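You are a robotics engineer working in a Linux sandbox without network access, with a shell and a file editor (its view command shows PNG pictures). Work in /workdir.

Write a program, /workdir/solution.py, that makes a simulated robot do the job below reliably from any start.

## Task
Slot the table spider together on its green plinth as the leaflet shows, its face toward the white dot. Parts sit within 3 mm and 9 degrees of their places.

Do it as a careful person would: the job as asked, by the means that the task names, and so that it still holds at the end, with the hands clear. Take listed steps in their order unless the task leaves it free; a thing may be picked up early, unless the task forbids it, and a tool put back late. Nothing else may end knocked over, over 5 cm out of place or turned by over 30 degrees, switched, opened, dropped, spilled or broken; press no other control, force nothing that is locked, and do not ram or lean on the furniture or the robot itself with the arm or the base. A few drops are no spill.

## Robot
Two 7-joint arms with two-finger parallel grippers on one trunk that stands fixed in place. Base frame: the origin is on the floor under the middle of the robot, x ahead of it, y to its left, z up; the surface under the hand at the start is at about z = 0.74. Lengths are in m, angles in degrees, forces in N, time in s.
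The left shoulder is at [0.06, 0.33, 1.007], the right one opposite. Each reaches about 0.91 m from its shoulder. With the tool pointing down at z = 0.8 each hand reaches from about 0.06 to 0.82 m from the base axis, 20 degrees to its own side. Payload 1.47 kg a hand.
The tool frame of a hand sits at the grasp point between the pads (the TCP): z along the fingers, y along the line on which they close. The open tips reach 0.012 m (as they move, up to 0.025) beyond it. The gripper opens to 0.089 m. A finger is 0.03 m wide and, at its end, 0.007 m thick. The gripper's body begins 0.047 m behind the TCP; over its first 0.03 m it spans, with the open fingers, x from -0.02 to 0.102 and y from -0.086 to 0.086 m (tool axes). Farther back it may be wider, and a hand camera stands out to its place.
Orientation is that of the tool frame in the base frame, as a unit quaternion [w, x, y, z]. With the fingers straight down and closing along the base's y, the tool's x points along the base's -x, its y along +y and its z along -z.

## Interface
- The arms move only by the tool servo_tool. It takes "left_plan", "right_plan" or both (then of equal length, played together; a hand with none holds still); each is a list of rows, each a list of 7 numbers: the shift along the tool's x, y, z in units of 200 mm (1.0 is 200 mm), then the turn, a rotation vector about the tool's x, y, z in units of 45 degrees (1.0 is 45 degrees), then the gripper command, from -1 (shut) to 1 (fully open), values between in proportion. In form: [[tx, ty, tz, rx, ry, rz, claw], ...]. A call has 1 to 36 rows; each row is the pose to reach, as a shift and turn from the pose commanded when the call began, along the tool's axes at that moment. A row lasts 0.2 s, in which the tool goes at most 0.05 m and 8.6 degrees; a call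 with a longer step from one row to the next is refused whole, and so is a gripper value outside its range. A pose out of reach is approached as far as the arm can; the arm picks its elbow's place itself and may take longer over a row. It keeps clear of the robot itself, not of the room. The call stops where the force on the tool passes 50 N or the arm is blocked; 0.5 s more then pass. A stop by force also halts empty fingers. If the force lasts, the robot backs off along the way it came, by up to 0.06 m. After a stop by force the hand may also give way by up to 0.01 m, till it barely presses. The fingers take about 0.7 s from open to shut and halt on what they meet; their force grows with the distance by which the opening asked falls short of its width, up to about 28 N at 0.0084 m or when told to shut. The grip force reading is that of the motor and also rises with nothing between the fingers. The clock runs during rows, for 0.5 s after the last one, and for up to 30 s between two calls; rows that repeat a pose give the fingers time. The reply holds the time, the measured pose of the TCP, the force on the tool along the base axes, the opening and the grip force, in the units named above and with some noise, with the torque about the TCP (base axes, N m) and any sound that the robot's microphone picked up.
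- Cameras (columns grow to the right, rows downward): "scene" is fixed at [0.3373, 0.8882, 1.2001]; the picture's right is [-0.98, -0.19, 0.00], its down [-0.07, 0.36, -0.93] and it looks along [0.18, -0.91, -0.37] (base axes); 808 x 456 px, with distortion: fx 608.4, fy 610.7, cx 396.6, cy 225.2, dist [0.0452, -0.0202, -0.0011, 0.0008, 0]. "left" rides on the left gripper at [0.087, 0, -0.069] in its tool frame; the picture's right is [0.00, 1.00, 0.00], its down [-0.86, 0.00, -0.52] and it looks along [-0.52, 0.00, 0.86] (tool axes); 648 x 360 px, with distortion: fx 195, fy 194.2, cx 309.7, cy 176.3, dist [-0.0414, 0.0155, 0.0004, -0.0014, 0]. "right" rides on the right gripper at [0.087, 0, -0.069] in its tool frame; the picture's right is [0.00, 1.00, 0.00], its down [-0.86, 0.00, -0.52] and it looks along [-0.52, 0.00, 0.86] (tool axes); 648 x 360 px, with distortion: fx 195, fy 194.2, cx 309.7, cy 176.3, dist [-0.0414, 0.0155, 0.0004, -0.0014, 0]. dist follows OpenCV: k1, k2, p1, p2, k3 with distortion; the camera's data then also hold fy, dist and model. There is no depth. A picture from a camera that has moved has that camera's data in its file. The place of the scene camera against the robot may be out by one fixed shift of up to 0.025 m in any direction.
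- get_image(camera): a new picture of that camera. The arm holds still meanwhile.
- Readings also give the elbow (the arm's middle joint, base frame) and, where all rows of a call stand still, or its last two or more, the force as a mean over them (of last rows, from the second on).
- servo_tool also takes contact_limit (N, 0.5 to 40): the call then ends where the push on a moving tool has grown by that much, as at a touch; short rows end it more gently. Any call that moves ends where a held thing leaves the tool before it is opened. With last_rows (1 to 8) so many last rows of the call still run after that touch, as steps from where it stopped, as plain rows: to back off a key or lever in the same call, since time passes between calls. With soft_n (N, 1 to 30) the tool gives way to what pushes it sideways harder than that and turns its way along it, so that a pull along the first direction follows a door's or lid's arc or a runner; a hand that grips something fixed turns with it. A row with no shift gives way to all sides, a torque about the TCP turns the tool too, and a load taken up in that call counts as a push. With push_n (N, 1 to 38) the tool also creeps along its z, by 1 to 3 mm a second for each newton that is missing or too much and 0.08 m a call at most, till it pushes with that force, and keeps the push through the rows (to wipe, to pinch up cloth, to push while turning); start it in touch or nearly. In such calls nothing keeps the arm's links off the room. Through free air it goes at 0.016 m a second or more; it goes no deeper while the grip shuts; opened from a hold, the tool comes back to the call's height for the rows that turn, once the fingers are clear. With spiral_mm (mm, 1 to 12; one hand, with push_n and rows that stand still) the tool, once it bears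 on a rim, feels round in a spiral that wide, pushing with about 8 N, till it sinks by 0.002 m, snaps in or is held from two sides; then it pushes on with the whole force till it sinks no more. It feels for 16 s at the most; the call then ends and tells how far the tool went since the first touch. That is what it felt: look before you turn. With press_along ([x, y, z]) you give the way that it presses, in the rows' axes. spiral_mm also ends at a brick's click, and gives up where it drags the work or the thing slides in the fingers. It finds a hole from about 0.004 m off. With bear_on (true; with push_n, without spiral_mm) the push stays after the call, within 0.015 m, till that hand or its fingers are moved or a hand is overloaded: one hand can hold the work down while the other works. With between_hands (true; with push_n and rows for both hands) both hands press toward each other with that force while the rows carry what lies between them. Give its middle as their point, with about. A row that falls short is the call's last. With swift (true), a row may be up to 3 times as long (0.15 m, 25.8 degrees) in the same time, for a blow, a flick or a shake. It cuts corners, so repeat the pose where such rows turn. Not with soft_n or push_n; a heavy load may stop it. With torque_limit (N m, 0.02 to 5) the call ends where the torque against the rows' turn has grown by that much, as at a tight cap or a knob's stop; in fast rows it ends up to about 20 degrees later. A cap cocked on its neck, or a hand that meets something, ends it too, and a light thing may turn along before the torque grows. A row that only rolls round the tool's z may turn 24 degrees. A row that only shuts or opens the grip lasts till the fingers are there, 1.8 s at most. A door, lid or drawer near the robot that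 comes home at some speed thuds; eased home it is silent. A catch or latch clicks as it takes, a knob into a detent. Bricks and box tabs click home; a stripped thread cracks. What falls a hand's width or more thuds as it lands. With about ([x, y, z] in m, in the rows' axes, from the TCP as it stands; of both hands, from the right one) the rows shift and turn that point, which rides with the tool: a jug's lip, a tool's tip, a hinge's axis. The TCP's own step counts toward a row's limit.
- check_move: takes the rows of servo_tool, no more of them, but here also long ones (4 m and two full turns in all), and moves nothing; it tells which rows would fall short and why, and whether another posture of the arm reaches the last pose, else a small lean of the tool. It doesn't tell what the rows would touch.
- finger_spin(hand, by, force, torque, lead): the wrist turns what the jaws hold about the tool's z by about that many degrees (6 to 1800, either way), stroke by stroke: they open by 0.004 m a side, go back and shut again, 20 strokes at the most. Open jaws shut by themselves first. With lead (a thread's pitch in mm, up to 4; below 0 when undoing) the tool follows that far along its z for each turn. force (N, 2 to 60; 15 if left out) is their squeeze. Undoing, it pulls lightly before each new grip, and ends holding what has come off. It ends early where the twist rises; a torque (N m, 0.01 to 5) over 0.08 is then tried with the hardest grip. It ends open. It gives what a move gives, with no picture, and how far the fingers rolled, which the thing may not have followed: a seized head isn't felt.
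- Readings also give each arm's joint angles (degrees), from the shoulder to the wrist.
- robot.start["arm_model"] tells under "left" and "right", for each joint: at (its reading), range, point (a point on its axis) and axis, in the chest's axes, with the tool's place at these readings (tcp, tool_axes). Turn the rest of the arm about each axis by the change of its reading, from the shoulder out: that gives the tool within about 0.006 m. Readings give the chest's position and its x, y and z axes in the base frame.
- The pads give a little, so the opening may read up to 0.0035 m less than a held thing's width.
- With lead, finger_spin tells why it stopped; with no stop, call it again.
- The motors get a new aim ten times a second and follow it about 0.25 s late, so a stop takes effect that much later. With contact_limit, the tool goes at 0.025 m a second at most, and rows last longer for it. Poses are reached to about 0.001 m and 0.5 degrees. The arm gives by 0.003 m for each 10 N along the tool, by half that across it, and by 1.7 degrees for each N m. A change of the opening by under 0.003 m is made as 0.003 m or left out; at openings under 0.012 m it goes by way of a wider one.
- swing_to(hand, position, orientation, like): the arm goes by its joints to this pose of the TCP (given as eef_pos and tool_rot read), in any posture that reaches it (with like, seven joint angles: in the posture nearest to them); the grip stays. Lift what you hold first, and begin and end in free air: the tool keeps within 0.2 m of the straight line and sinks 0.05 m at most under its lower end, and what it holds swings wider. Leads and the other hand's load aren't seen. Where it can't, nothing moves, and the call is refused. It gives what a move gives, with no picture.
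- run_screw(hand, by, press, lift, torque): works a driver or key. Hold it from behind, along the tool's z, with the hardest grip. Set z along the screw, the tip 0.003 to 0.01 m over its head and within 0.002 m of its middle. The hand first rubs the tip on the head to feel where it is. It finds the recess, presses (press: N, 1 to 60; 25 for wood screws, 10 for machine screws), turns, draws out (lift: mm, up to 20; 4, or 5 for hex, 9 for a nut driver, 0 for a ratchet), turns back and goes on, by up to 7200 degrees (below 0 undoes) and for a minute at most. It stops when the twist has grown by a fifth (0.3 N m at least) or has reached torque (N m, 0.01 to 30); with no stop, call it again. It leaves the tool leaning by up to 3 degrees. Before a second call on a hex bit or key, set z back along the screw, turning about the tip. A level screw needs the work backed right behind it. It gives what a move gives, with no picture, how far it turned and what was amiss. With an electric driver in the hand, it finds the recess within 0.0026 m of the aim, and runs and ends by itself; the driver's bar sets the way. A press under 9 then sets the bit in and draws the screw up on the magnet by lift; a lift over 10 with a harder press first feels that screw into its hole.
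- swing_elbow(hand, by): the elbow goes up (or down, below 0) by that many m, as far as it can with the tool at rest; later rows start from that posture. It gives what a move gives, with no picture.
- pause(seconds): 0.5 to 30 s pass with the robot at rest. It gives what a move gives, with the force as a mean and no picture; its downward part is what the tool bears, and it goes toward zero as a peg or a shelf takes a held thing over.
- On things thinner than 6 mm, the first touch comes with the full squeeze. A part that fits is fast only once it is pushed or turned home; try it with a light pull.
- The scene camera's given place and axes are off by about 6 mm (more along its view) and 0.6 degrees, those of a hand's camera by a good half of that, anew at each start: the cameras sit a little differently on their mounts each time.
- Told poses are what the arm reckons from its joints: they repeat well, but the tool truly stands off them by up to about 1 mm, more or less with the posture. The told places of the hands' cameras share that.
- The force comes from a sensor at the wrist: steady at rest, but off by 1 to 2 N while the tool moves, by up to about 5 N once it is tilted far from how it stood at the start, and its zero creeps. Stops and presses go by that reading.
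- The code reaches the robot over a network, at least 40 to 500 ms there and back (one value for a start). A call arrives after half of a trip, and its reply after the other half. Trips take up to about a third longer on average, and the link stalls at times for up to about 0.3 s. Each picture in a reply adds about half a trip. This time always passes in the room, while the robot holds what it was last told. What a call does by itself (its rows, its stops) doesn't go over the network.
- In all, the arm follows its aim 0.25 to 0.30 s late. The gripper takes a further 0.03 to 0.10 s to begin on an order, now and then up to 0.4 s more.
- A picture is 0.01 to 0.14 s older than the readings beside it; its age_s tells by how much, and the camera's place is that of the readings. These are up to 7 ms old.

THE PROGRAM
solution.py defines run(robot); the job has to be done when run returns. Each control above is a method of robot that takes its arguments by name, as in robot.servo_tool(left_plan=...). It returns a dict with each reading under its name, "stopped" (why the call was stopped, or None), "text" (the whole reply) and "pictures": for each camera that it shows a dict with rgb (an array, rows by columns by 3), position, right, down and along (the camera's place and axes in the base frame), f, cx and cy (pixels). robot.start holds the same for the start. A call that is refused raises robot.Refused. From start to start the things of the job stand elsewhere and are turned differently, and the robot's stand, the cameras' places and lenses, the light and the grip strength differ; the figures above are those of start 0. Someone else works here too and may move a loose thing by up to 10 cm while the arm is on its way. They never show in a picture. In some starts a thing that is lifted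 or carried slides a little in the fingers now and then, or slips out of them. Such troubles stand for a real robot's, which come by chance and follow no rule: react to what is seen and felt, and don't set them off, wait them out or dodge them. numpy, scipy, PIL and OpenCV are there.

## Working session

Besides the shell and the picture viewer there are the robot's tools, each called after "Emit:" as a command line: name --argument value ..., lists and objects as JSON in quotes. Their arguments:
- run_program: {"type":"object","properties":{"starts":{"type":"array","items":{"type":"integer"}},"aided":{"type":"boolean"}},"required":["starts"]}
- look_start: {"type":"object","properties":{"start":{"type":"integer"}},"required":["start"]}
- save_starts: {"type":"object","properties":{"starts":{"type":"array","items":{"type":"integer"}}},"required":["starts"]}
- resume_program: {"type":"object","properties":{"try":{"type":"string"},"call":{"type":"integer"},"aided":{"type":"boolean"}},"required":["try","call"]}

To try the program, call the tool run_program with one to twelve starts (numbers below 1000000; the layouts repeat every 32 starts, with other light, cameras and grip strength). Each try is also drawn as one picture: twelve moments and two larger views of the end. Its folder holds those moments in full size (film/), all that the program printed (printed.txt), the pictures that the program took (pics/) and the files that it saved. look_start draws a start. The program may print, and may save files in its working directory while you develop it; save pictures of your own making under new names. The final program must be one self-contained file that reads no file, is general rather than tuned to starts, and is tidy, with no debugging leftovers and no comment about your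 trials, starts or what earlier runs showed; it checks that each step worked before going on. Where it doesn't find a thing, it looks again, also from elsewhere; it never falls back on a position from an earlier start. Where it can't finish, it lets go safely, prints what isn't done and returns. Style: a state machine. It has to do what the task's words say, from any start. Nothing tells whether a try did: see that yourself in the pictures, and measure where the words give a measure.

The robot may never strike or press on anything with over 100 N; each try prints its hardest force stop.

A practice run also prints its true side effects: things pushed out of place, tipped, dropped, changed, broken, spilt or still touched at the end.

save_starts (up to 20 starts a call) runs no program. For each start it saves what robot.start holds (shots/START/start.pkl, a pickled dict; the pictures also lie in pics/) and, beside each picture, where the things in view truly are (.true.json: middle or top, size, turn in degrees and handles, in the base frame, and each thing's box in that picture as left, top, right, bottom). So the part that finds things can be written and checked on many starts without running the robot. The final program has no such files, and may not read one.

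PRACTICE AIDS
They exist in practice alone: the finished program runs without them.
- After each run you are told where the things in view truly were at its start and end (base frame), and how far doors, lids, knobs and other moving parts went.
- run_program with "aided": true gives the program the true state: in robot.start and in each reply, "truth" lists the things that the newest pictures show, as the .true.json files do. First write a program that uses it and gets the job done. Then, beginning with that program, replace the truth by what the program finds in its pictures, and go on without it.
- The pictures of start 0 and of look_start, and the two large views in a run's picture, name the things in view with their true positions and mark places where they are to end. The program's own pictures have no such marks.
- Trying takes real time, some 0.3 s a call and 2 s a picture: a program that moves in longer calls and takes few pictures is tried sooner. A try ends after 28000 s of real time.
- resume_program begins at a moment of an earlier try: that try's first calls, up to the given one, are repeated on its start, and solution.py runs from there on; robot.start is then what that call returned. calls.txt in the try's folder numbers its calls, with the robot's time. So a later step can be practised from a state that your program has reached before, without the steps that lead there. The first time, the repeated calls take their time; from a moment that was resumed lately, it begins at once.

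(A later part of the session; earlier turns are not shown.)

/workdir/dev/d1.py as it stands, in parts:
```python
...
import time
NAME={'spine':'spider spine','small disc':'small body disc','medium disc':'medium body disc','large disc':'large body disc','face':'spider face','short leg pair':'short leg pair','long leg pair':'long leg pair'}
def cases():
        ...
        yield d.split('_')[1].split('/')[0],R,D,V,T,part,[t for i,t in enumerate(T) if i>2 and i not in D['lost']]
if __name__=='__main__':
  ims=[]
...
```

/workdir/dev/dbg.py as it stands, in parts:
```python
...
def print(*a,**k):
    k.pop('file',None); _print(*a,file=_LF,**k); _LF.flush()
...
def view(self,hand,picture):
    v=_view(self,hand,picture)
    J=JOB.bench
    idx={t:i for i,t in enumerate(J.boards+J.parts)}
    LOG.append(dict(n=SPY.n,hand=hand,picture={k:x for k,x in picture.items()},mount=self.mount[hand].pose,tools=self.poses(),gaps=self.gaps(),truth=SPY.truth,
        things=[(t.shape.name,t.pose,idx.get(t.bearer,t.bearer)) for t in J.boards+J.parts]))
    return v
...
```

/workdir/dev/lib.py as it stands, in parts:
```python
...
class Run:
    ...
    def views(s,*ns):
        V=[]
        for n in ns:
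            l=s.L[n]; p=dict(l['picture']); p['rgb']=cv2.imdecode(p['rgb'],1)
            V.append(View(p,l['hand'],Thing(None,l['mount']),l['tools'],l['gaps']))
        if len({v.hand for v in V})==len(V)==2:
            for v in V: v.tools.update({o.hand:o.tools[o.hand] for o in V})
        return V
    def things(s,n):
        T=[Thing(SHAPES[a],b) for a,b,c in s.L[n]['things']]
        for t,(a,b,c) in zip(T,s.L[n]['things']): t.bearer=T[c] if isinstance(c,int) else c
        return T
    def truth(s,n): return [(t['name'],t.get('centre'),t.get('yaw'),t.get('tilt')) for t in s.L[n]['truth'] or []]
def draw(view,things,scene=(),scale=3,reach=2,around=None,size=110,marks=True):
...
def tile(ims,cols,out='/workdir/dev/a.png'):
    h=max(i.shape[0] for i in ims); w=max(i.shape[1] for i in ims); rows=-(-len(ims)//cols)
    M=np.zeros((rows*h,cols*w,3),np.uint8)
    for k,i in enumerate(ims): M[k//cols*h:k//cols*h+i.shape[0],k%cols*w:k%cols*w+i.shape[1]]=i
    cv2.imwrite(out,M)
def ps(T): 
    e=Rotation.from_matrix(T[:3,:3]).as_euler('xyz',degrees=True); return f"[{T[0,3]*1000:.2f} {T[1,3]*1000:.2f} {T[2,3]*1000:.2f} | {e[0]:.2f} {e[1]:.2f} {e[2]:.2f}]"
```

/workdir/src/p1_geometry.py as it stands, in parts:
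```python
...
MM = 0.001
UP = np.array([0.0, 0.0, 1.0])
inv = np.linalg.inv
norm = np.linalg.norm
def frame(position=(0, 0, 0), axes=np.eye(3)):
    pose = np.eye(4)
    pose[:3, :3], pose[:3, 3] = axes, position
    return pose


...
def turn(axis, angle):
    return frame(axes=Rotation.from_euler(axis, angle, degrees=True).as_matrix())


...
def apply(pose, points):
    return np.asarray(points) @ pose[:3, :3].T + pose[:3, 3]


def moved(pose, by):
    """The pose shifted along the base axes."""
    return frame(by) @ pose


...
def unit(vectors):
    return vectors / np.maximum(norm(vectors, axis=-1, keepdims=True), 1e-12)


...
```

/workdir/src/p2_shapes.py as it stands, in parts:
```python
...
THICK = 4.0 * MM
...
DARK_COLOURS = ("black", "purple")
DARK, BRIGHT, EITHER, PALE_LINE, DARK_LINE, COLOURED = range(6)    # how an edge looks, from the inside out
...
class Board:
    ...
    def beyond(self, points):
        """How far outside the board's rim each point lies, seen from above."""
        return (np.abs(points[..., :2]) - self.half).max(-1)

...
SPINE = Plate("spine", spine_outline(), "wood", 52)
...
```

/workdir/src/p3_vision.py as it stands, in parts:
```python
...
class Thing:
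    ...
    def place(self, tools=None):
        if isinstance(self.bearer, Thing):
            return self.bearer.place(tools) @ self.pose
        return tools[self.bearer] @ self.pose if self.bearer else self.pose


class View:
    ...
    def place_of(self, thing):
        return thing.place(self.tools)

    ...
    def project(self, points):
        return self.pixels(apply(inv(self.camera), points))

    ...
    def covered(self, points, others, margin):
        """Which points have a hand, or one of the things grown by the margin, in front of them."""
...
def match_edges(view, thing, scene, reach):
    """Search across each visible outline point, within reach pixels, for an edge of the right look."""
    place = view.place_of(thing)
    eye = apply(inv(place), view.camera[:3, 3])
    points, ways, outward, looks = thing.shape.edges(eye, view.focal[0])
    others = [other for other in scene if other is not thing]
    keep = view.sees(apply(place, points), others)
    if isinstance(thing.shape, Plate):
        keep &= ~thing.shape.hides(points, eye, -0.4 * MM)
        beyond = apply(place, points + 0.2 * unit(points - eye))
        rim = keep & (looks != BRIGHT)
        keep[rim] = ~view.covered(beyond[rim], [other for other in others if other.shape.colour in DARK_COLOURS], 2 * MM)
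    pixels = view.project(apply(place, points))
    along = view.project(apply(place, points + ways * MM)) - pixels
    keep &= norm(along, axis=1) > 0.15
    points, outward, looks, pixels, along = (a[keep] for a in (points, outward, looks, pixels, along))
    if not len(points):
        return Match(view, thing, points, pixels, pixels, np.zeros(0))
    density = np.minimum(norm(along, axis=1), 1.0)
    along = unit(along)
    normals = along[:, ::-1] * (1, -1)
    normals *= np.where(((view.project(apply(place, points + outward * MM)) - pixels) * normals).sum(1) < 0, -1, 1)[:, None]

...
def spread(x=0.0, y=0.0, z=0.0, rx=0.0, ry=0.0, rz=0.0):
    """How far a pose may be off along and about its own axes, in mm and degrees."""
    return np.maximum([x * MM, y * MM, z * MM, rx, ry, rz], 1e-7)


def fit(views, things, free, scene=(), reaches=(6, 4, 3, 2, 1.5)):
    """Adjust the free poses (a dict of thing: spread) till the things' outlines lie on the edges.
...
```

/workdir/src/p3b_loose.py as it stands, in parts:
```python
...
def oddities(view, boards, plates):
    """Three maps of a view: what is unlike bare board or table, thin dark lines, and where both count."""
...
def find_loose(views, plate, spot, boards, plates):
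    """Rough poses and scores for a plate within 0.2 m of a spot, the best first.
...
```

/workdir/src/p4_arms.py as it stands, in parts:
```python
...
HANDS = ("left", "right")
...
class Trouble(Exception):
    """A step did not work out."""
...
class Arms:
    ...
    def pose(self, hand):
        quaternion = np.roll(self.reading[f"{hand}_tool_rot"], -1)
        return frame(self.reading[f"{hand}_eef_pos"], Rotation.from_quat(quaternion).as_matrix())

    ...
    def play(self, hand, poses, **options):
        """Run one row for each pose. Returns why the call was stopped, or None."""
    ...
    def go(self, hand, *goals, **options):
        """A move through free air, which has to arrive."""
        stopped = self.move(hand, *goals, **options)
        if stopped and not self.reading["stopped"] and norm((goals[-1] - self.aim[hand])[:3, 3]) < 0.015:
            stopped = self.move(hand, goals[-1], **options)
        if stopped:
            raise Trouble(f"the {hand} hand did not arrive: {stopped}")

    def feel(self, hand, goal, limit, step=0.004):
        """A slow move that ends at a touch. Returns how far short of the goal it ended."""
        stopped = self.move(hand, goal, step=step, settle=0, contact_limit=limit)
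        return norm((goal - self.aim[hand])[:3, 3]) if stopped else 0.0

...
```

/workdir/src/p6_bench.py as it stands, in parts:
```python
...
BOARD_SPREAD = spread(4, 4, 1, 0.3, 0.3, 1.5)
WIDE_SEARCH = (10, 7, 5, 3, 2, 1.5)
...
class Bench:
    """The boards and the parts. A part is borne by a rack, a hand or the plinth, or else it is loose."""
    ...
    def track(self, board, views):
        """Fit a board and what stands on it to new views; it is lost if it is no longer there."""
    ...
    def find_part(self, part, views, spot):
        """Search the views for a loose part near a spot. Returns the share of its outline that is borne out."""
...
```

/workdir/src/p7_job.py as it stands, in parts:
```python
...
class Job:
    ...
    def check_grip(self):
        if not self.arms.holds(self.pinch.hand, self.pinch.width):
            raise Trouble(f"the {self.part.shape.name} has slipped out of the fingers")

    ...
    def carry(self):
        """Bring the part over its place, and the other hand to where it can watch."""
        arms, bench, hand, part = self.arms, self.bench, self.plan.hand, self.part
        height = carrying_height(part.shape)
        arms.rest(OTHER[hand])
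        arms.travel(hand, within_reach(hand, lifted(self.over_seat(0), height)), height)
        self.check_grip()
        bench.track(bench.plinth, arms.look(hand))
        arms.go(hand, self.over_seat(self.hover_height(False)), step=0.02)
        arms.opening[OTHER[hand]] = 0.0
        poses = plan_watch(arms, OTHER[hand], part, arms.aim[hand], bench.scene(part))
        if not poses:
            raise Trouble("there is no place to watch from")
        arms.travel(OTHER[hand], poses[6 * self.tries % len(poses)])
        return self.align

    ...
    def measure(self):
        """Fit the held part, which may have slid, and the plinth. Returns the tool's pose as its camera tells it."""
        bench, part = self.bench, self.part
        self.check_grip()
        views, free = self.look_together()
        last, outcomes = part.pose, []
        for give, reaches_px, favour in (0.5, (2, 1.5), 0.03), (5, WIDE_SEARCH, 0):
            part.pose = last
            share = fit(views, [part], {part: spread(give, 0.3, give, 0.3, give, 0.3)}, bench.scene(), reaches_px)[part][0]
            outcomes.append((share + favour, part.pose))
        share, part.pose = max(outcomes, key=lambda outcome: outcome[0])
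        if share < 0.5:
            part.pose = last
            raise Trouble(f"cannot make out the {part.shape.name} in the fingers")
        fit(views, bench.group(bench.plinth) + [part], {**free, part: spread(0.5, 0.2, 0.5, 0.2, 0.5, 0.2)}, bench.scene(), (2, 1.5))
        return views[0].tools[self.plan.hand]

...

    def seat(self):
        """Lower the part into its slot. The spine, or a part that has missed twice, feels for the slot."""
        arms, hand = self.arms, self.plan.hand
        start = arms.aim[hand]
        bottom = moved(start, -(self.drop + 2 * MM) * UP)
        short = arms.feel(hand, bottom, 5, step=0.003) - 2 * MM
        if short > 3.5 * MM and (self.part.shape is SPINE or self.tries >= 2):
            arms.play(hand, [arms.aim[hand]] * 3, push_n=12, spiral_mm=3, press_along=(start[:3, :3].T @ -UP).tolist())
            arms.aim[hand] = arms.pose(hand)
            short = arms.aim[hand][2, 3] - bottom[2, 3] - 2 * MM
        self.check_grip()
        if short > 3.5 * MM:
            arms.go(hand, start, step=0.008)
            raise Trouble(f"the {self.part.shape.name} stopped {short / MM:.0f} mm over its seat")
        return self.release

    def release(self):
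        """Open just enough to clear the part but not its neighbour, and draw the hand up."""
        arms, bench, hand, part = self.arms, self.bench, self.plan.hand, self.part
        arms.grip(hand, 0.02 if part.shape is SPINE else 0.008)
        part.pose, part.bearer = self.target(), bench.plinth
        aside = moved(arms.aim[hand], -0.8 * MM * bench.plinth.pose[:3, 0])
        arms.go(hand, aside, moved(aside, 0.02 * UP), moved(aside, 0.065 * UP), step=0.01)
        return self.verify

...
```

```bash
cd /workdir && awk '/^pick_up n=255/{c++} /^lay_down n=336/{c=0} c>=1' runs/019_start7/log.txt | cut -c1-230 | head -50
```

```text
pick_up n=255 t=491.1 medium disc    right w59.9 play 12 [-0.5 18.8 30.2 | 90.0 68.4 0.0] tilt 0 then hand_over 
      fit#259 pick_up r 0.81 mediu:0.81/91 medium disc[0.6 -0.1 -0.2 | 0.1 0.1 -0.0]
      # 260 servo_tool right [ 656.1 -186.8  770.9] [1.5, -0.1, 0.8] 0.072 stopped in row 12 (right hand): the force on the tool changed by as much as was asked; the commanded pose now  []
hand_over n=263 t=520.5 medium disc     gap 0.0599
      fit#269 hand_over r+l 0.95 mediu:0.95/228 medium disc[0.4 -1.1 0.2 | 0.1 0.3 -0.2] cam[-0.2 0.1 -0.3 | -0.0 0.0 0.0]
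carry n=274 t=544.7 medium disc     
      fit#278 track l 0.89 plint:0.99/289 mediu:0.69/162 plinth[0.3 0.1 0.2 | -0.1 -0.1 0.1]
align n=280 t=560.0 medium disc     
      fit#282 track l 0.90 plint:0.99/284 plinth[-0.0 0.0 -0.3 | 0.0 0.0 -0.1]
      fit#282 measure l+r 0.74 mediu:0.74/91 medium disc[0.1 -0.2 -0.7 | -0.0 0.0 -0.1]
      fit#282 measure l+r 0.89 mediu:0.89/105 medium disc[0.1 -0.2 -2.0 | 0.2 2.4 -0.4]
      fit#282 measure l+r 0.91 plint:0.99/502 mediu:0.89/106 plinth[-0.0 0.0 -0.0 | 0.0 0.0 -0.0] cam[-0.1 0.0 0.0 | 0.0 0.0 0.0] medium disc[0.0 -0.0 -0.0 | 0.0 0.0 -0.1]
      fit#285 track l 0.88 plint:0.96/251 mediu:0.67/160 plinth[0.1 -0.0 0.5 | 0.0 -0.1 0.1]
      fit#285 measure l+r 0.93 mediu:0.93/103 medium disc[0.3 -0.0 -0.1 | 0.0 0.1 -0.2]
      fit#285 measure l+r 0.93 mediu:0.93/103 medium disc[0.4 -0.0 -0.1 | 0.0 0.1 -0.2]
      fit#285 measure l+r 0.91 plint:0.98/460 mediu:0.67/160 mediu:0.93/103 plinth[0.0 0.0 0.0 | -0.0 -0.0 -0.0] cam[-0.1 0.0 -0.0 | -0.0 0.0 -0.0] medium disc[0.0 -0.0 -0.0 | -0.0 0.0 -0.1]
      fit#288 track l 0.90 plint:0.97/254 plinth[-0.1 0.0 -0.1 | 0.1 0.0 -0.0]
      fit#288 measure l+r 0.93 mediu:0.93/103 medium disc[0.1 -0.0 -0.0 | -0.0 0.1 -0.0]
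      fit#288 measure l+r 0.92 mediu:0.92/102 medium disc[0.1 -0.1 -0.1 | -0.0 0.2 -0.0]
      fit#288 measure l+r 0.92 plint:0.98/467 mediu:0.92/102 plinth[-0.0 0.0 -0.0 | 0.0 0.0 -0.0] cam[-0.1 0.0 0.0 | 0.0 0.0 -0.0] medium disc[0.0 -0.0 -0.0 | -0.0 0.0 -0.0]
seat n=288 t=564.0 medium disc     
      # 289 servo_tool left [599.3  54.1 867.5] [0.3, 0.0, 0.7] 0.0039 stopped in row 10 (left hand): the force on the tool changed by as much as was asked; the commanded pose now l []
seat: the medium disc stopped 14 mm over its seat
recover n=290 t=568.6 medium disc     
calibrate n=291 t=571.2 medium disc     
choose n=291 t=571.2      
carry n=291 t=571.2 medium disc     
      fit#293 track l 0.91 plint:0.99/286 plinth[-0.2 -0.1 -0.3 | -0.0 0.1 0.0]
align n=295 t=580.7 medium disc     
      fit#297 track l 0.90 plint:0.99/282 plinth[0.1 0.1 0.0 | 0.1 -0.0 -0.0]
      fit#297 measure l+r 0.91 mediu:0.91/99 medium disc[-0.0 0.0 0.2 | -0.0 -0.0 -0.0]
      fit#297 measure l+r 0.90 mediu:0.90/100 medium disc[0.8 -0.0 0.9 | -0.0 -1.2 -0.0]
      fit#297 measure l+r 0.89 plint:1.00/490 mediu:0.91/100 plinth[0.0 -0.0 -0.0 | 0.0 -0.0 -0.0] cam[-0.1 -0.1 -0.0 | -0.0 0.0 -0.0] medium disc[0.0 -0.0 0.1 | -0.0 -0.0 -0.0]
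      fit#300 track l 0.89 plint:0.98/251 plinth[0.1 -0.1 -0.2 | 0.0 -0.1 0.0]
      fit#300 measure l+r 0.88 mediu:0.88/125 medium disc[0.1 -0.0 0.1 | -0.0 0.0 0.1]
      fit#300 measure l+r 0.90 mediu:0.90/121 medium disc[0.8 -0.0 0.1 | -0.0 -1.0 0.1]
      fit#300 measure l+r 0.89 plint:0.99/457 mediu:0.87/125 plinth[0.0 0.0 -0.0 | 0.0 -0.0 -0.0] cam[-0.1 -0.1 0.0 | -0.0 0.0 -0.0] medium disc[0.1 0.0 0.0 | -0.0 0.0 0.0]
      fit#303 track l 0.90 plint:0.98/255 plinth[-0.2 -0.1 0.2 | -0.0 0.0 0.0]
      fit#303 measure l+r 0.91 mediu:0.91/114 medium disc[-0.0 -0.0 0.0 | 0.0 -0.0 -0.0]
      fit#303 measure l+r 0.91 mediu:0.91/114 medium disc[0.2 -0.0 0.3 | 0.0 -0.9 -0.0]
      fit#303 measure l+r 0.89 plint:0.99/461 mediu:0.69/200 mediu:0.91/114 plinth[-0.0 0.0 -0.0 | 0.0 0.0 -0.0] cam[-0.2 -0.1 -0.0 | -0.0 0.0 -0.0] medium disc[-0.0 0.0 0.0 | 0.0 -0.0 -0.0]
seat n=303 t=585.1 medium disc     
      # 304 servo_tool left [599.5  54.9 867.7] [0.7, 0.0, 0.7] 0.0039 stopped in row 9 (left hand): the force on the tool changed by as much as was asked; the commanded pose now li []
seat: the medium disc stopped 15 mm over its seat
recover n=305 t=589.6 medium disc     
calibrate n=306 t=596.4 medium disc     
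choose n=306 t=596.4      
carry n=306 t=596.4 medium disc     
      fit#308 track l 0.90 plint:0.99/285 mediu:0.70/163 plinth[0.0 0.1 0.0 | -0.1 0.1 0.0]
align n=310 t=604.7 medium disc     
```

```bash
cd /workdir && cat > dev/v3.py <<'E'
# usage: v3.py run:start index-or-name size n1 n2 ... ; overlays, raw and marked
exec(open('/workdir/dev/lib.py').read())
R=Run(sys.argv[1]); key=sys.argv[2]; size=int(sys.argv[3]); ims=[]; raw=[]
ns=[int(a) for a in sys.argv[4:]]
for n in ns:
    T=R.things(n); v=R.views(n)[0]
    c=[t for t in T if t.bearer in HANDS] if key=='held' else [T[int(key)]]
    t=c[0]; sc=max(1,int(400/size))
    raw.append(draw(v,[t],T,sc,around=t,size=size,marks=False)); ims.append(draw(v,[t],T,sc,around=t,size=size))
tile(raw+ims,len(ns))
E
python3 dev/v3.py 19:7 held 130 268 269 287 288; python3 - <<'E'
exec(open('/workdir/dev/lib.py').read())
R=Run('19:7')
for n in (259,268,287,288): print(n,[t for t in R.truth(n) if 'medium' in t[0]])
E
```

```text
259 [('medium body disc', [0.638, 0.05, 0.817], -91.0, 0), ('medium body disc', [0.655, -0.187, 0.755], -99.0, 90)]
268 [('medium body disc', [0.638, 0.05, 0.817], -91.0, 0), ('medium body disc', [0.53, -0.006, 0.962], 31.0, 45)]
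287 [('medium body disc', [0.638, 0.05, 0.817], -91.0, 0), ('medium body disc', [0.598, 0.051, 0.851], 90.0, 3)]
288 [('medium body disc', [0.638, 0.05, 0.817], -91.0, 0), ('medium body disc', [0.598, 0.051, 0.851], 90.0, 3)]
```

View /workdir/dev/a.png

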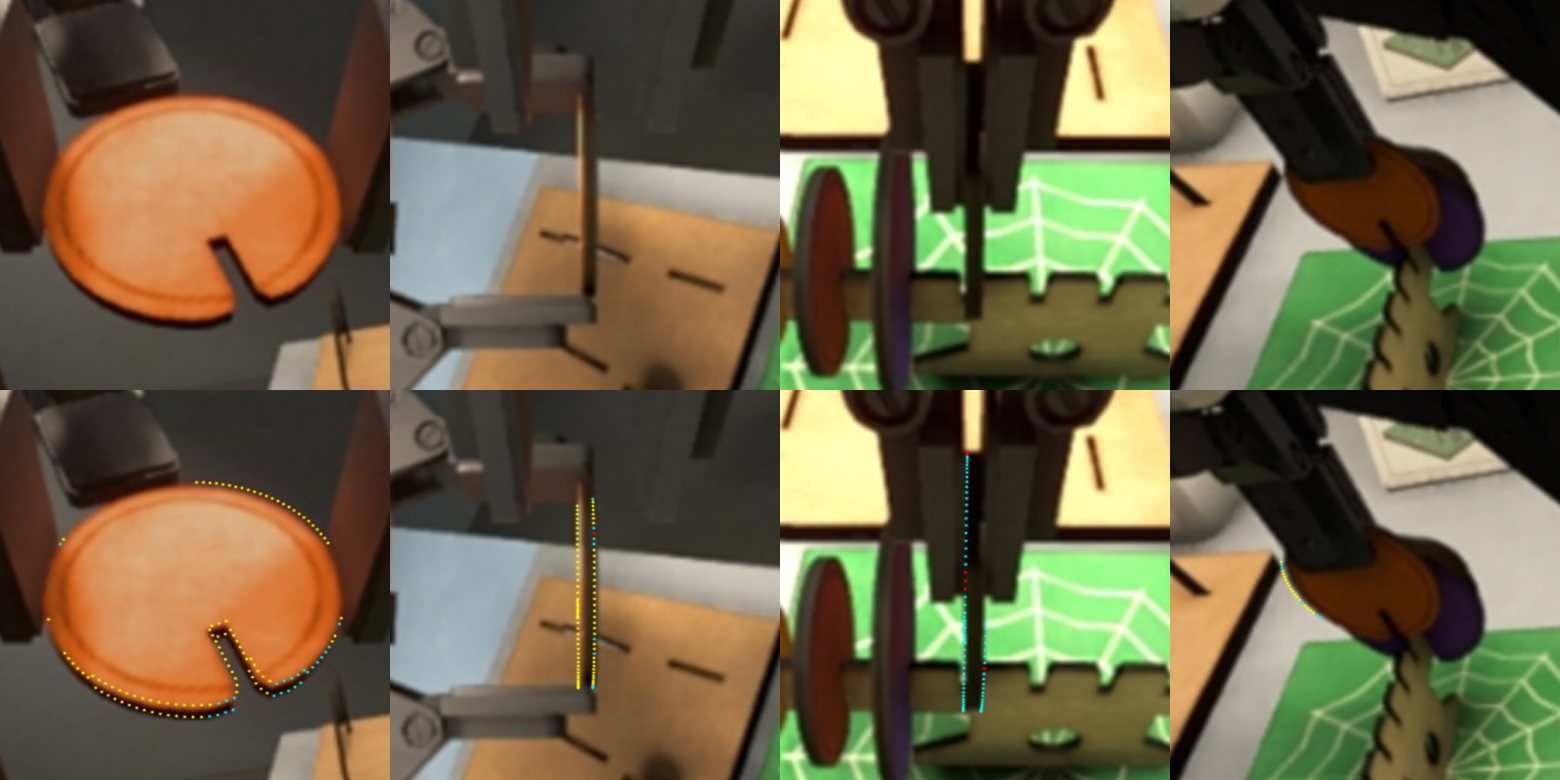

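```bash
cd /workdir && sed -i 's/rim = keep & (looks != BRIGHT)/rim = keep \& np.isin(looks, (DARK, DARK_LINE))/' src/p3_vision.py && python3 - <<'E'
exec(open('/workdir/dev/lib.py').read())
R=Run('19:7'); ims=[]
for a,b in ((287,288),(302,303)):
    T=R.things(b); V=R.views(a,b); p=[t for t in T if t.bearer in HANDS][0]; pl=T[0]
    grp=[pl]+[t for t in T if t.bearer is pl]
    fit([V[0]],grp,{pl:BOARD_SPREAD},T); fit([V[1]],grp,{V[1].slack:spread(2,2,2,.5,.5,.5)},T)
    p0=p.pose; ims.append(draw(V[1],[p],T,5,around=p,size=80))
    r=fit(V,[p],{p:spread(5,.3,5,.3,5,.3)},T,WIDE_SEARCH); print(r[p],ps(inv(p0)@p.pose), ps(inv(pl.pose)@V[0].place_of(p)))
    ims.append(draw(V[1],[p],T,5,around=p,size=80))
tile(ims,4)
E
grep -n "since\|spiral" runs/019_start7/log.txt | cut -c1-400 | head; grep -n "spiral_mm" runs/019_start7/joints.txt | cut -c1-900 | sed 's/L \[.*R \[[^]]*\] \[[^]]*\]//'
```

```text
(0.926829268292683, 164) [1.72 -0.03 0.34 | -0.02 -3.25 -0.03] [29.94 -1.30 70.07 | -0.00 -3.35 -90.14]
(0.8541666666666666, 144) [-2.71 -0.03 0.58 | -0.01 4.12 -0.10] [29.69 2.17 69.10 | -0.52 4.06 -89.87]
30:      # 45 servo_tool right [651.5  71.1 819.1] [0.2, 0.5, 0.8] 0.0039 stopped in row 3 (right hand): it sank and bears again, or is held from two sides; the commanded pose is now t ['the right tool went since the first touch: [-0.0007, 0.0003, -0.0088]']
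25:45 servo_tool ['right_plan', 'push_n', 'spiral_mm', 'press_along']  ["right joints allow a turn about the tool's z of: [150.0, -230.0]", 'the right tool went since the first touch: [-0.0007, 0.0003, -0.0088]', 'stopped in row 3 (right hand): it sank and bears again, or is held from two sides; the commanded pose is now the measured one']
204:320 servo_tool ['left_plan', 'push_n', 'spiral_mm', 'press_along']  ["left joints allow a turn about the tool's z of: [320.0, -60.0]", 'the left tool went since the first touch: [0.0008, -0.0016, -0.0003]']
212:333 servo_tool ['left_plan', 'push_n', 'spiral_mm', 'press_along']  ["left joints allow a turn about the tool's z of: [320.0, -60.0]", 'the left tool went since the first touch: [0.0026, -0.0002, -0.0001]']
```

View /workdir/dev/a.png

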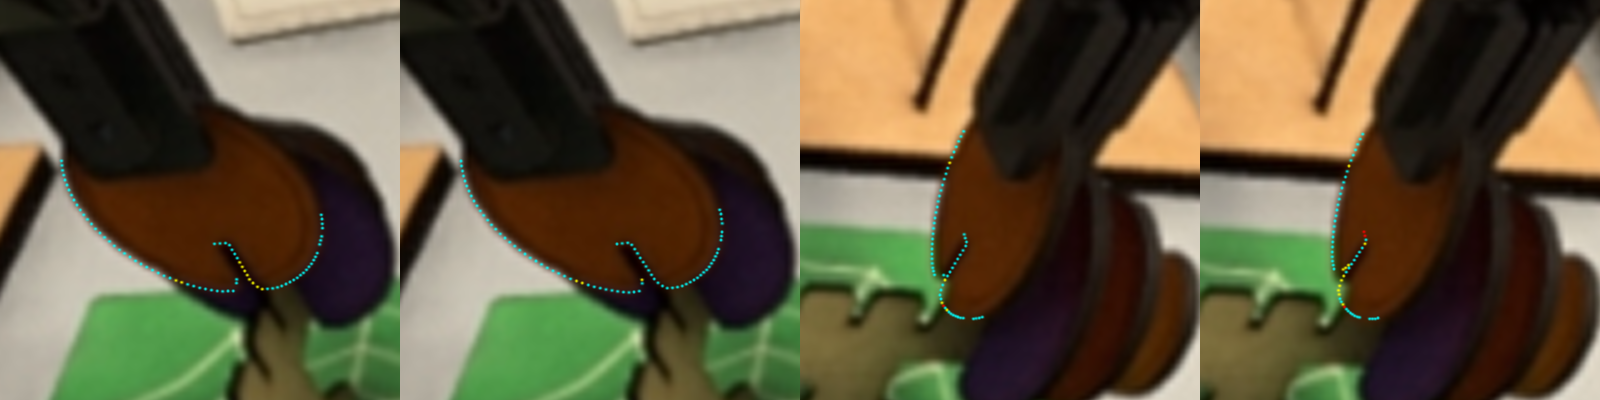

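```bash
cd /workdir && python3 - <<'E'
import re
p='src/p3_vision.py'; s=open(p).read()
old=s[s.index("        beyond = apply(place, points + 0.2 * unit(points - eye))"):s.index("    pixels = view.project(apply(place, points))\n    along")]
new='''        beyond = apply(place, points + 0.2 * unit(points - eye))
        backed = keep & np.isin(looks, (DARK, DARK_LINE))      # a dark cut edge does not show against a dark plate
        backed[backed] = view.covered(beyond[backed], [other for other in others if other.shape.colour in DARK_COLOURS], 2 * MM)
        keep &= ~backed | (looks == DARK_LINE)
        points[backed, 1], looks[backed] = np.sign(eye[1]) * THICK / 2, BRIGHT
'''
s=s.replace(old,new); open(p,'w').write(s)
E
cat > dev/t5.py <<'E'
exec(open('/workdir/dev/lib.py').read())
R=Run('19:7'); ims=[]
for a,b in ((287,288),(302,303)):
    T=R.things(b); V=R.views(a,b); p=[t for t in T if t.bearer in HANDS][0]; pl=T[0]
    grp=[pl]+[t for t in T if t.bearer is pl]
    fit([V[0]],grp,{pl:BOARD_SPREAD},T); fit([V[1]],grp,{V[1].slack:spread(2,2,2,.5,.5,.5)},T)
    p0=p.pose; ims.append(draw(V[1],[p],T,5,around=p,size=80))
    for give,rr in (0.5,(2,1.5)),(2,(3,2,1.5)),(5,WIDE_SEARCH):
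        p.pose=p0
        r=fit(V,[p],{p:spread(give,.3,give,.3,give,.3)},T,rr); print(give,r[p],ps(inv(p0)@p.pose), ps(inv(pl.pose)@V[0].place_of(p)))
    ims.append(draw(V[1],[p],T,5,around=p,size=80))
    print([t for t in R.truth(b) if 'medium' in t[0]])
tile(ims,4)
E
python3 dev/t5.py
```

```text
0.5 (0.9285714285714286, 182) [0.35 -0.00 0.18 | 0.01 -0.14 0.04] [29.98 0.07 69.91 | 0.02 -0.23 -90.07]
2 (0.9508196721311475, 183) [1.33 -0.02 0.30 | -0.01 -2.18 0.02] [29.96 -0.92 70.03 | 0.00 -2.27 -90.09]
5 (0.9289617486338798, 183) [1.70 -0.03 0.33 | -0.02 -3.08 0.00] [29.95 -1.29 70.06 | -0.00 -3.17 -90.11]
[('medium body disc', [0.638, 0.05, 0.817], -91.0, 0), ('medium body disc', [0.598, 0.051, 0.851], 90.0, 3)]
0.5 (0.8793103448275862, 174) [0.35 0.06 0.18 | 0.04 0.07 0.12] [29.80 -0.89 68.70 | -0.47 0.02 -89.62]
2 (0.8850574712643678, 174) [0.92 0.01 0.48 | 0.00 -0.55 0.10] [29.76 -1.46 69.00 | -0.51 -0.60 -89.63]
5 (0.867816091954023, 174) [1.32 0.00 0.54 | -0.00 -1.40 0.10] [29.75 -1.86 69.06 | -0.51 -1.45 -89.63]
[('medium body disc', [0.638, 0.05, 0.817], -91.0, 0), ('medium body disc', [0.598, 0.05, 0.85], 91.0, 3)]
```

View /workdir/dev/a.png

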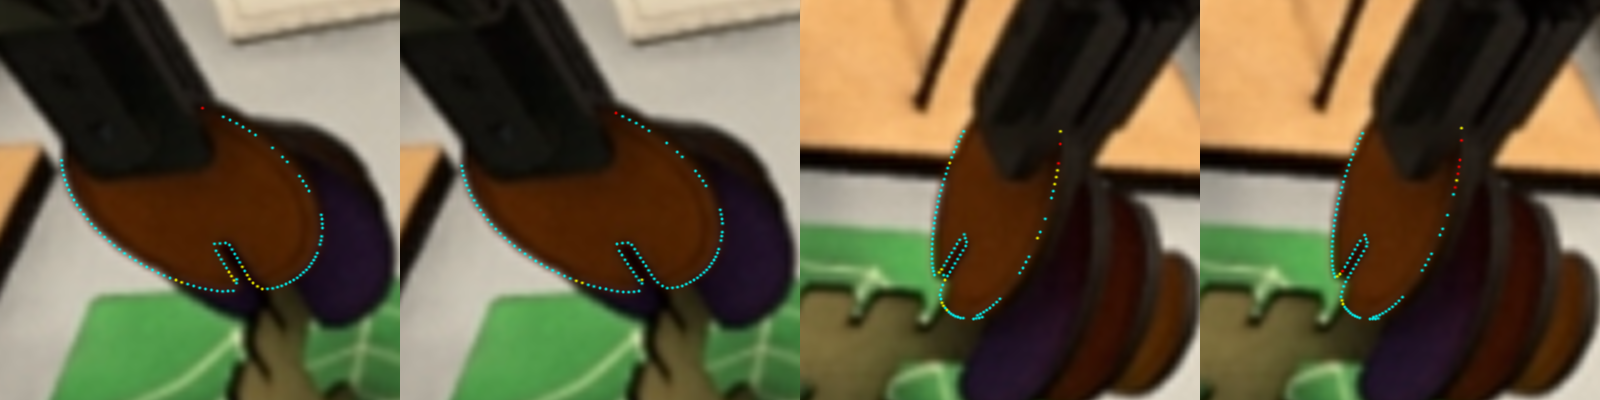

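```bash
cd /workdir && python3 - <<'E'
p='src/p7_job.py'; s=open(p).read()
s=s.replace("for give, reaches_px, favour in (0.5, (2, 1.5), 0.03), (5, WIDE_SEARCH, 0):","for give, reaches_px, favour in (1.2, (2, 1.5), 0.03), (5, WIDE_SEARCH, 0):")
s=s.replace("{part: spread(give, 0.3, give, 0.3, give, 0.3)}","{part: spread(give, 0.3, give, 0.3, 1.6 * give, 0.3)}")
s=s.replace("poses[6 * self.tries % len(poses)]","poses[3 * self.tries % len(poses)]")
a=s.index("    def seat(self):"); b=s.index("    def release(self):")
s=s[:a]+'''    def seat(self):
        """Lower the part into its slot. The spine feels for its slots; another part that misses tries a little to each side."""
        arms, hand, plate = self.arms, self.plan.hand, self.part.shape
        start, across = arms.aim[hand], (arms.aim[hand] @ self.part.pose)[:3, 0]
        for aside in (0,) if plate is SPINE else (0, 2, -2):
            top = moved(start, aside * MM * across)
            if aside:
                arms.go(hand, top, step=0.008)
            bottom = moved(top, -(self.drop + 2 * MM) * UP)
            short = arms.feel(hand, bottom, 5 if plate is SPINE else 9, step=0.003) - 2 * MM
            if short > 3.5 * MM and plate is SPINE:
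                arms.play(hand, [arms.aim[hand]] * 3, push_n=12, spiral_mm=3, press_along=(start[:3, :3].T @ -UP).tolist())
                arms.aim[hand] = arms.pose(hand)
                short = arms.aim[hand][2, 3] - bottom[2, 3] - 2 * MM
            self.check_grip()
            if short < (3.5 if plate is SPINE else 5) * MM:
                return self.release
            arms.go(hand, top, step=0.008)
        raise Trouble(f"the {plate.name} stopped {short / MM:.0f} mm over its seat")

'''+s[b:]
open(p,'w').write(s)
E
cat dev/d2.py; python3 - <<'E'
exec(open('/workdir/dev/lib.py').read())
R=Run('19:3'); ns=[n for n in R.L if 35<n<=45]; print(ns)
V=R.views(*ns); T=R.things(45); sp=[t for t in T if t.shape is SPINE][0]
boards=T[:3]; plates=[t for t in T[3:] if t is not sp]
ims=[]
sp.pose=frame((.7026,-.2803,.7524))@turn('z',-77.2)
for v in V:
    c=v.project(apply(sp.pose,sp.shape.middle[None]))[0]
    o=(oddities(v,boards,plates)*255).astype(np.uint8)
    ims.append([cv2.resize(cv2.getRectSubPix(np.ascontiguousarray(i),(300,240),tuple(c)),None,fx=1.1,fy=1.1)[::-1,::-1] for i in (v.image[:,:,::-1].clip(0,255).astype(np.uint8),o)])
tile([i[0] for i in ims]+[i[1] for i in ims],5)
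F=find_loose(V,SPINE,np.array([.7,-.28,.75]),boards,plates)
for p,s in F[:40:4]: print(round(s,2),ps(p))
E
```

```text
from d1 import *
ims=[]
for k,(name,R,D,V,T,part,plates) in enumerate(cases()):
    if k in map(int,sys.argv[1:]):
        for v in V[:5:2]:
            o=oddities(v,T[:3],plates)
            m=np.dstack([o[...,1]*255,o[...,0]*255,(1-o[...,2])*120]).astype(np.uint8)
            a=v.image[:,:,::-1].clip(0,255).astype(np.uint8)
            ims.append(cv2.resize(np.vstack([a[::-1,::-1][60:],m[::-1,::-1][60:]]),None,fx=.75,fy=.75,interpolation=cv2.INTER_AREA))
tile(ims,3)
[37, 39, 41, 43, 45]
0.29 [880.76 -105.87 804.94 | -125.78 -62.55 -143.21]
0.28 [887.44 -146.91 756.51 | -2.21 -3.64 -104.17]
0.28 [853.85 -155.03 794.57 | 93.11 46.73 117.07]
0.27 [883.01 -156.32 750.67 | 2.38 -26.21 -110.50]
0.27 [855.27 -142.08 806.08 | 119.10 23.59 113.02]
0.26 [917.45 -104.62 800.61 | 140.50 -60.03 -88.50]
0.26 [876.35 -149.93 761.99 | -4.47 -10.11 -118.44]
0.25 [887.92 -145.36 757.48 | 4.38 -3.66 -100.53]
0.24 [878.37 -138.40 737.95 | 14.00 23.02 80.06]
0.24 [932.63 -129.56 788.98 | 95.39 -42.44 -88.85]
```

View /workdir/dev/a.png

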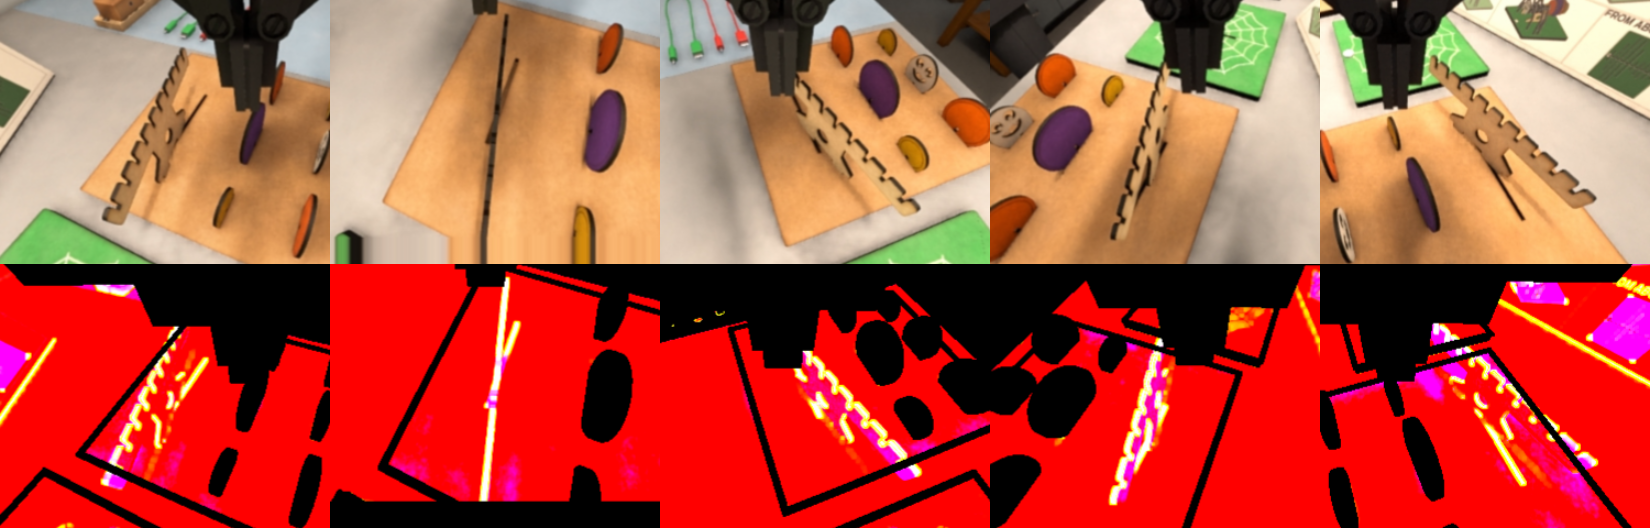

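```bash
cd /workdir && cat dev/d1.py | head -30; cat > dev/s1.py <<'E'
# regression of the loose part search on recorded first look_arounds: s1.py run:start[:n] ...
exec(open('/workdir/dev/lib.py').read())
import re,time
NAME={'spine':'spider spine','face':'spider face','small disc':'small body disc','medium disc':'medium body disc','large disc':'large body disc','short leg pair':'short leg pair','long leg pair':'long leg pair'}
def searches(key):
    a=key.split(':'); R=Run(':'.join(a[:2])); log=open(R.dir+'/log.txt').read(); seen=set()
    for m in re.finditer(r'^search n=(\d+) t=\S+ (.*?)\s*$',log,re.M):
        n=int(m[1]); ns=[k for k in sorted(R.L) if k>n][:5]
        if len(a)>2 and n!=int(a[2]): continue
        T=R.things(ns[-1]); part=[t for t in T[3:] if t.bearer is None and t.shape.name==m[2]]
        if not part: continue
        part=part[0]; known=[apply(t.place(),t.shape.middle) for t in T[3:] if t is not part and t.bearer not in HANDS]
        tr=[t for k in ns for t in R.truth(k) if t[0]==NAME[m[2]] and min(norm(np.subtract(known,t[1]),axis=1))>0.012]
        tag=(m[2],tuple(tr[0][1]) if tr else None)
        if tag in seen: continue
        seen.add(tag); yield f'{key}:{n}',R,R.views(*ns),T,part,tr[0] if tr else None
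def bench_of(T):
    B=Bench(); B.boards=T[:3]; B.plinth=T[0]; B.racks=T[1:3]; B.parts=T[3:]; B.lost=set(); B.seated=[t for t in T[3:] if t.bearer is T[0]]
    return B
if __name__=='__main__':
  for key in sys.argv[1:]:
    for name,R,V,T,part,tr in searches(key):
        B=bench_of(T); spot=apply(part.pose,part.shape.middle); t0=time.time()
        for b in B.boards:
            if norm(b.pose[:2,3]-spot[:2])<0.25: B.track(b,V)
        B.lost={part}
        sh=B.find_part(part,V,spot); c=apply(part.pose,part.shape.middle)
        print(name,part.shape.name,f'share {sh:.2f}',tr and f'err {norm(c-tr[1])*1000:.0f} away {norm((tr[1]-spot)[:2])*1000:.0f} tilt {tr[3]}',f'{time.time()-t0:.0f}s',flush=True)
E
python3 dev/s1.py 19:3 19:7
```

```text
from lib import *
import time
NAME={'spine':'spider spine','small disc':'small body disc','medium disc':'medium body disc','large disc':'large body disc','face':'spider face','short leg pair':'short leg pair','long leg pair':'long leg pair'}
def cases():
  for d in sorted(glob.glob('/workdir/runs/017_*/drops.json')):
    R=Run('17:'+d.split('start')[1].split('/')[0])
    for D in json.load(open(d)):
        V=R.views(*D['ns']); T=R.things(D['ns'][1]); part=T[D['index']]
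        yield d.split('_')[1].split('/')[0],R,D,V,T,part,[t for i,t in enumerate(T) if i>2 and i not in D['lost']]
if __name__=='__main__':
  ims=[]
  for name,R,D,V,T,part,plates in cases():
    t0=time.time(); c=find_loose(V,part.shape,D['spot'],T[:3],plates); dt=time.time()-t0
    part.pose=c[0][0]; mid=apply(part.pose,part.shape.middle)
    tr=sorted([x for n in D['ns'] for x in R.truth(n) if x[0]==NAME[part.shape.name]],key=lambda x:norm(x[1]-mid))[:1]
    r=fit(V,[part],{part:spread(4,4,4,6,8,6)},T[:3]+plates,(5,3,2,1.5))[part]
    print(name,part.shape.name,f'{dt:.1f}s',np.round([s for _,s in c[:40:10]],2),np.round(mid,3),'fit',np.round(apply(part.pose,part.shape.middle),4),'tilt',round(np.degrees(np.arccos(part.pose[2,2]))),np.round(r,2),[t[1:] for t in tr])
    v=max(V,key=lambda v:v.sees(apply(part.pose,part.shape.points),plates).sum())
    ims.append(draw(v,[part],plates,2,around=part,size=190))
  tile(ims,5)
19:3:35 spine share 0.11 err 137 away 6 tilt 0 8s
19:3:681 large disc share 0.22 err 592 away 474 tilt 90 10s
19:7:77 small disc share 0.96 err 2 away 39 tilt 89 11s
19:7:162 large disc share 0.83 err 1 away 43 tilt 90 10s
19:7:226 medium disc share 0.72 err 2 away 58 tilt 90 10s
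19:7:245 medium disc share 0.82 err 2 away 29 tilt 90 10s
19:7:343 medium disc share 0.87 err 2 away 10 tilt 90 10s
19:7:367 medium disc share 0.82 err 1 away 1 tilt 90 10s
19:7:504 long leg pair share 0.77 err 1 away 25 tilt 4 9s
```

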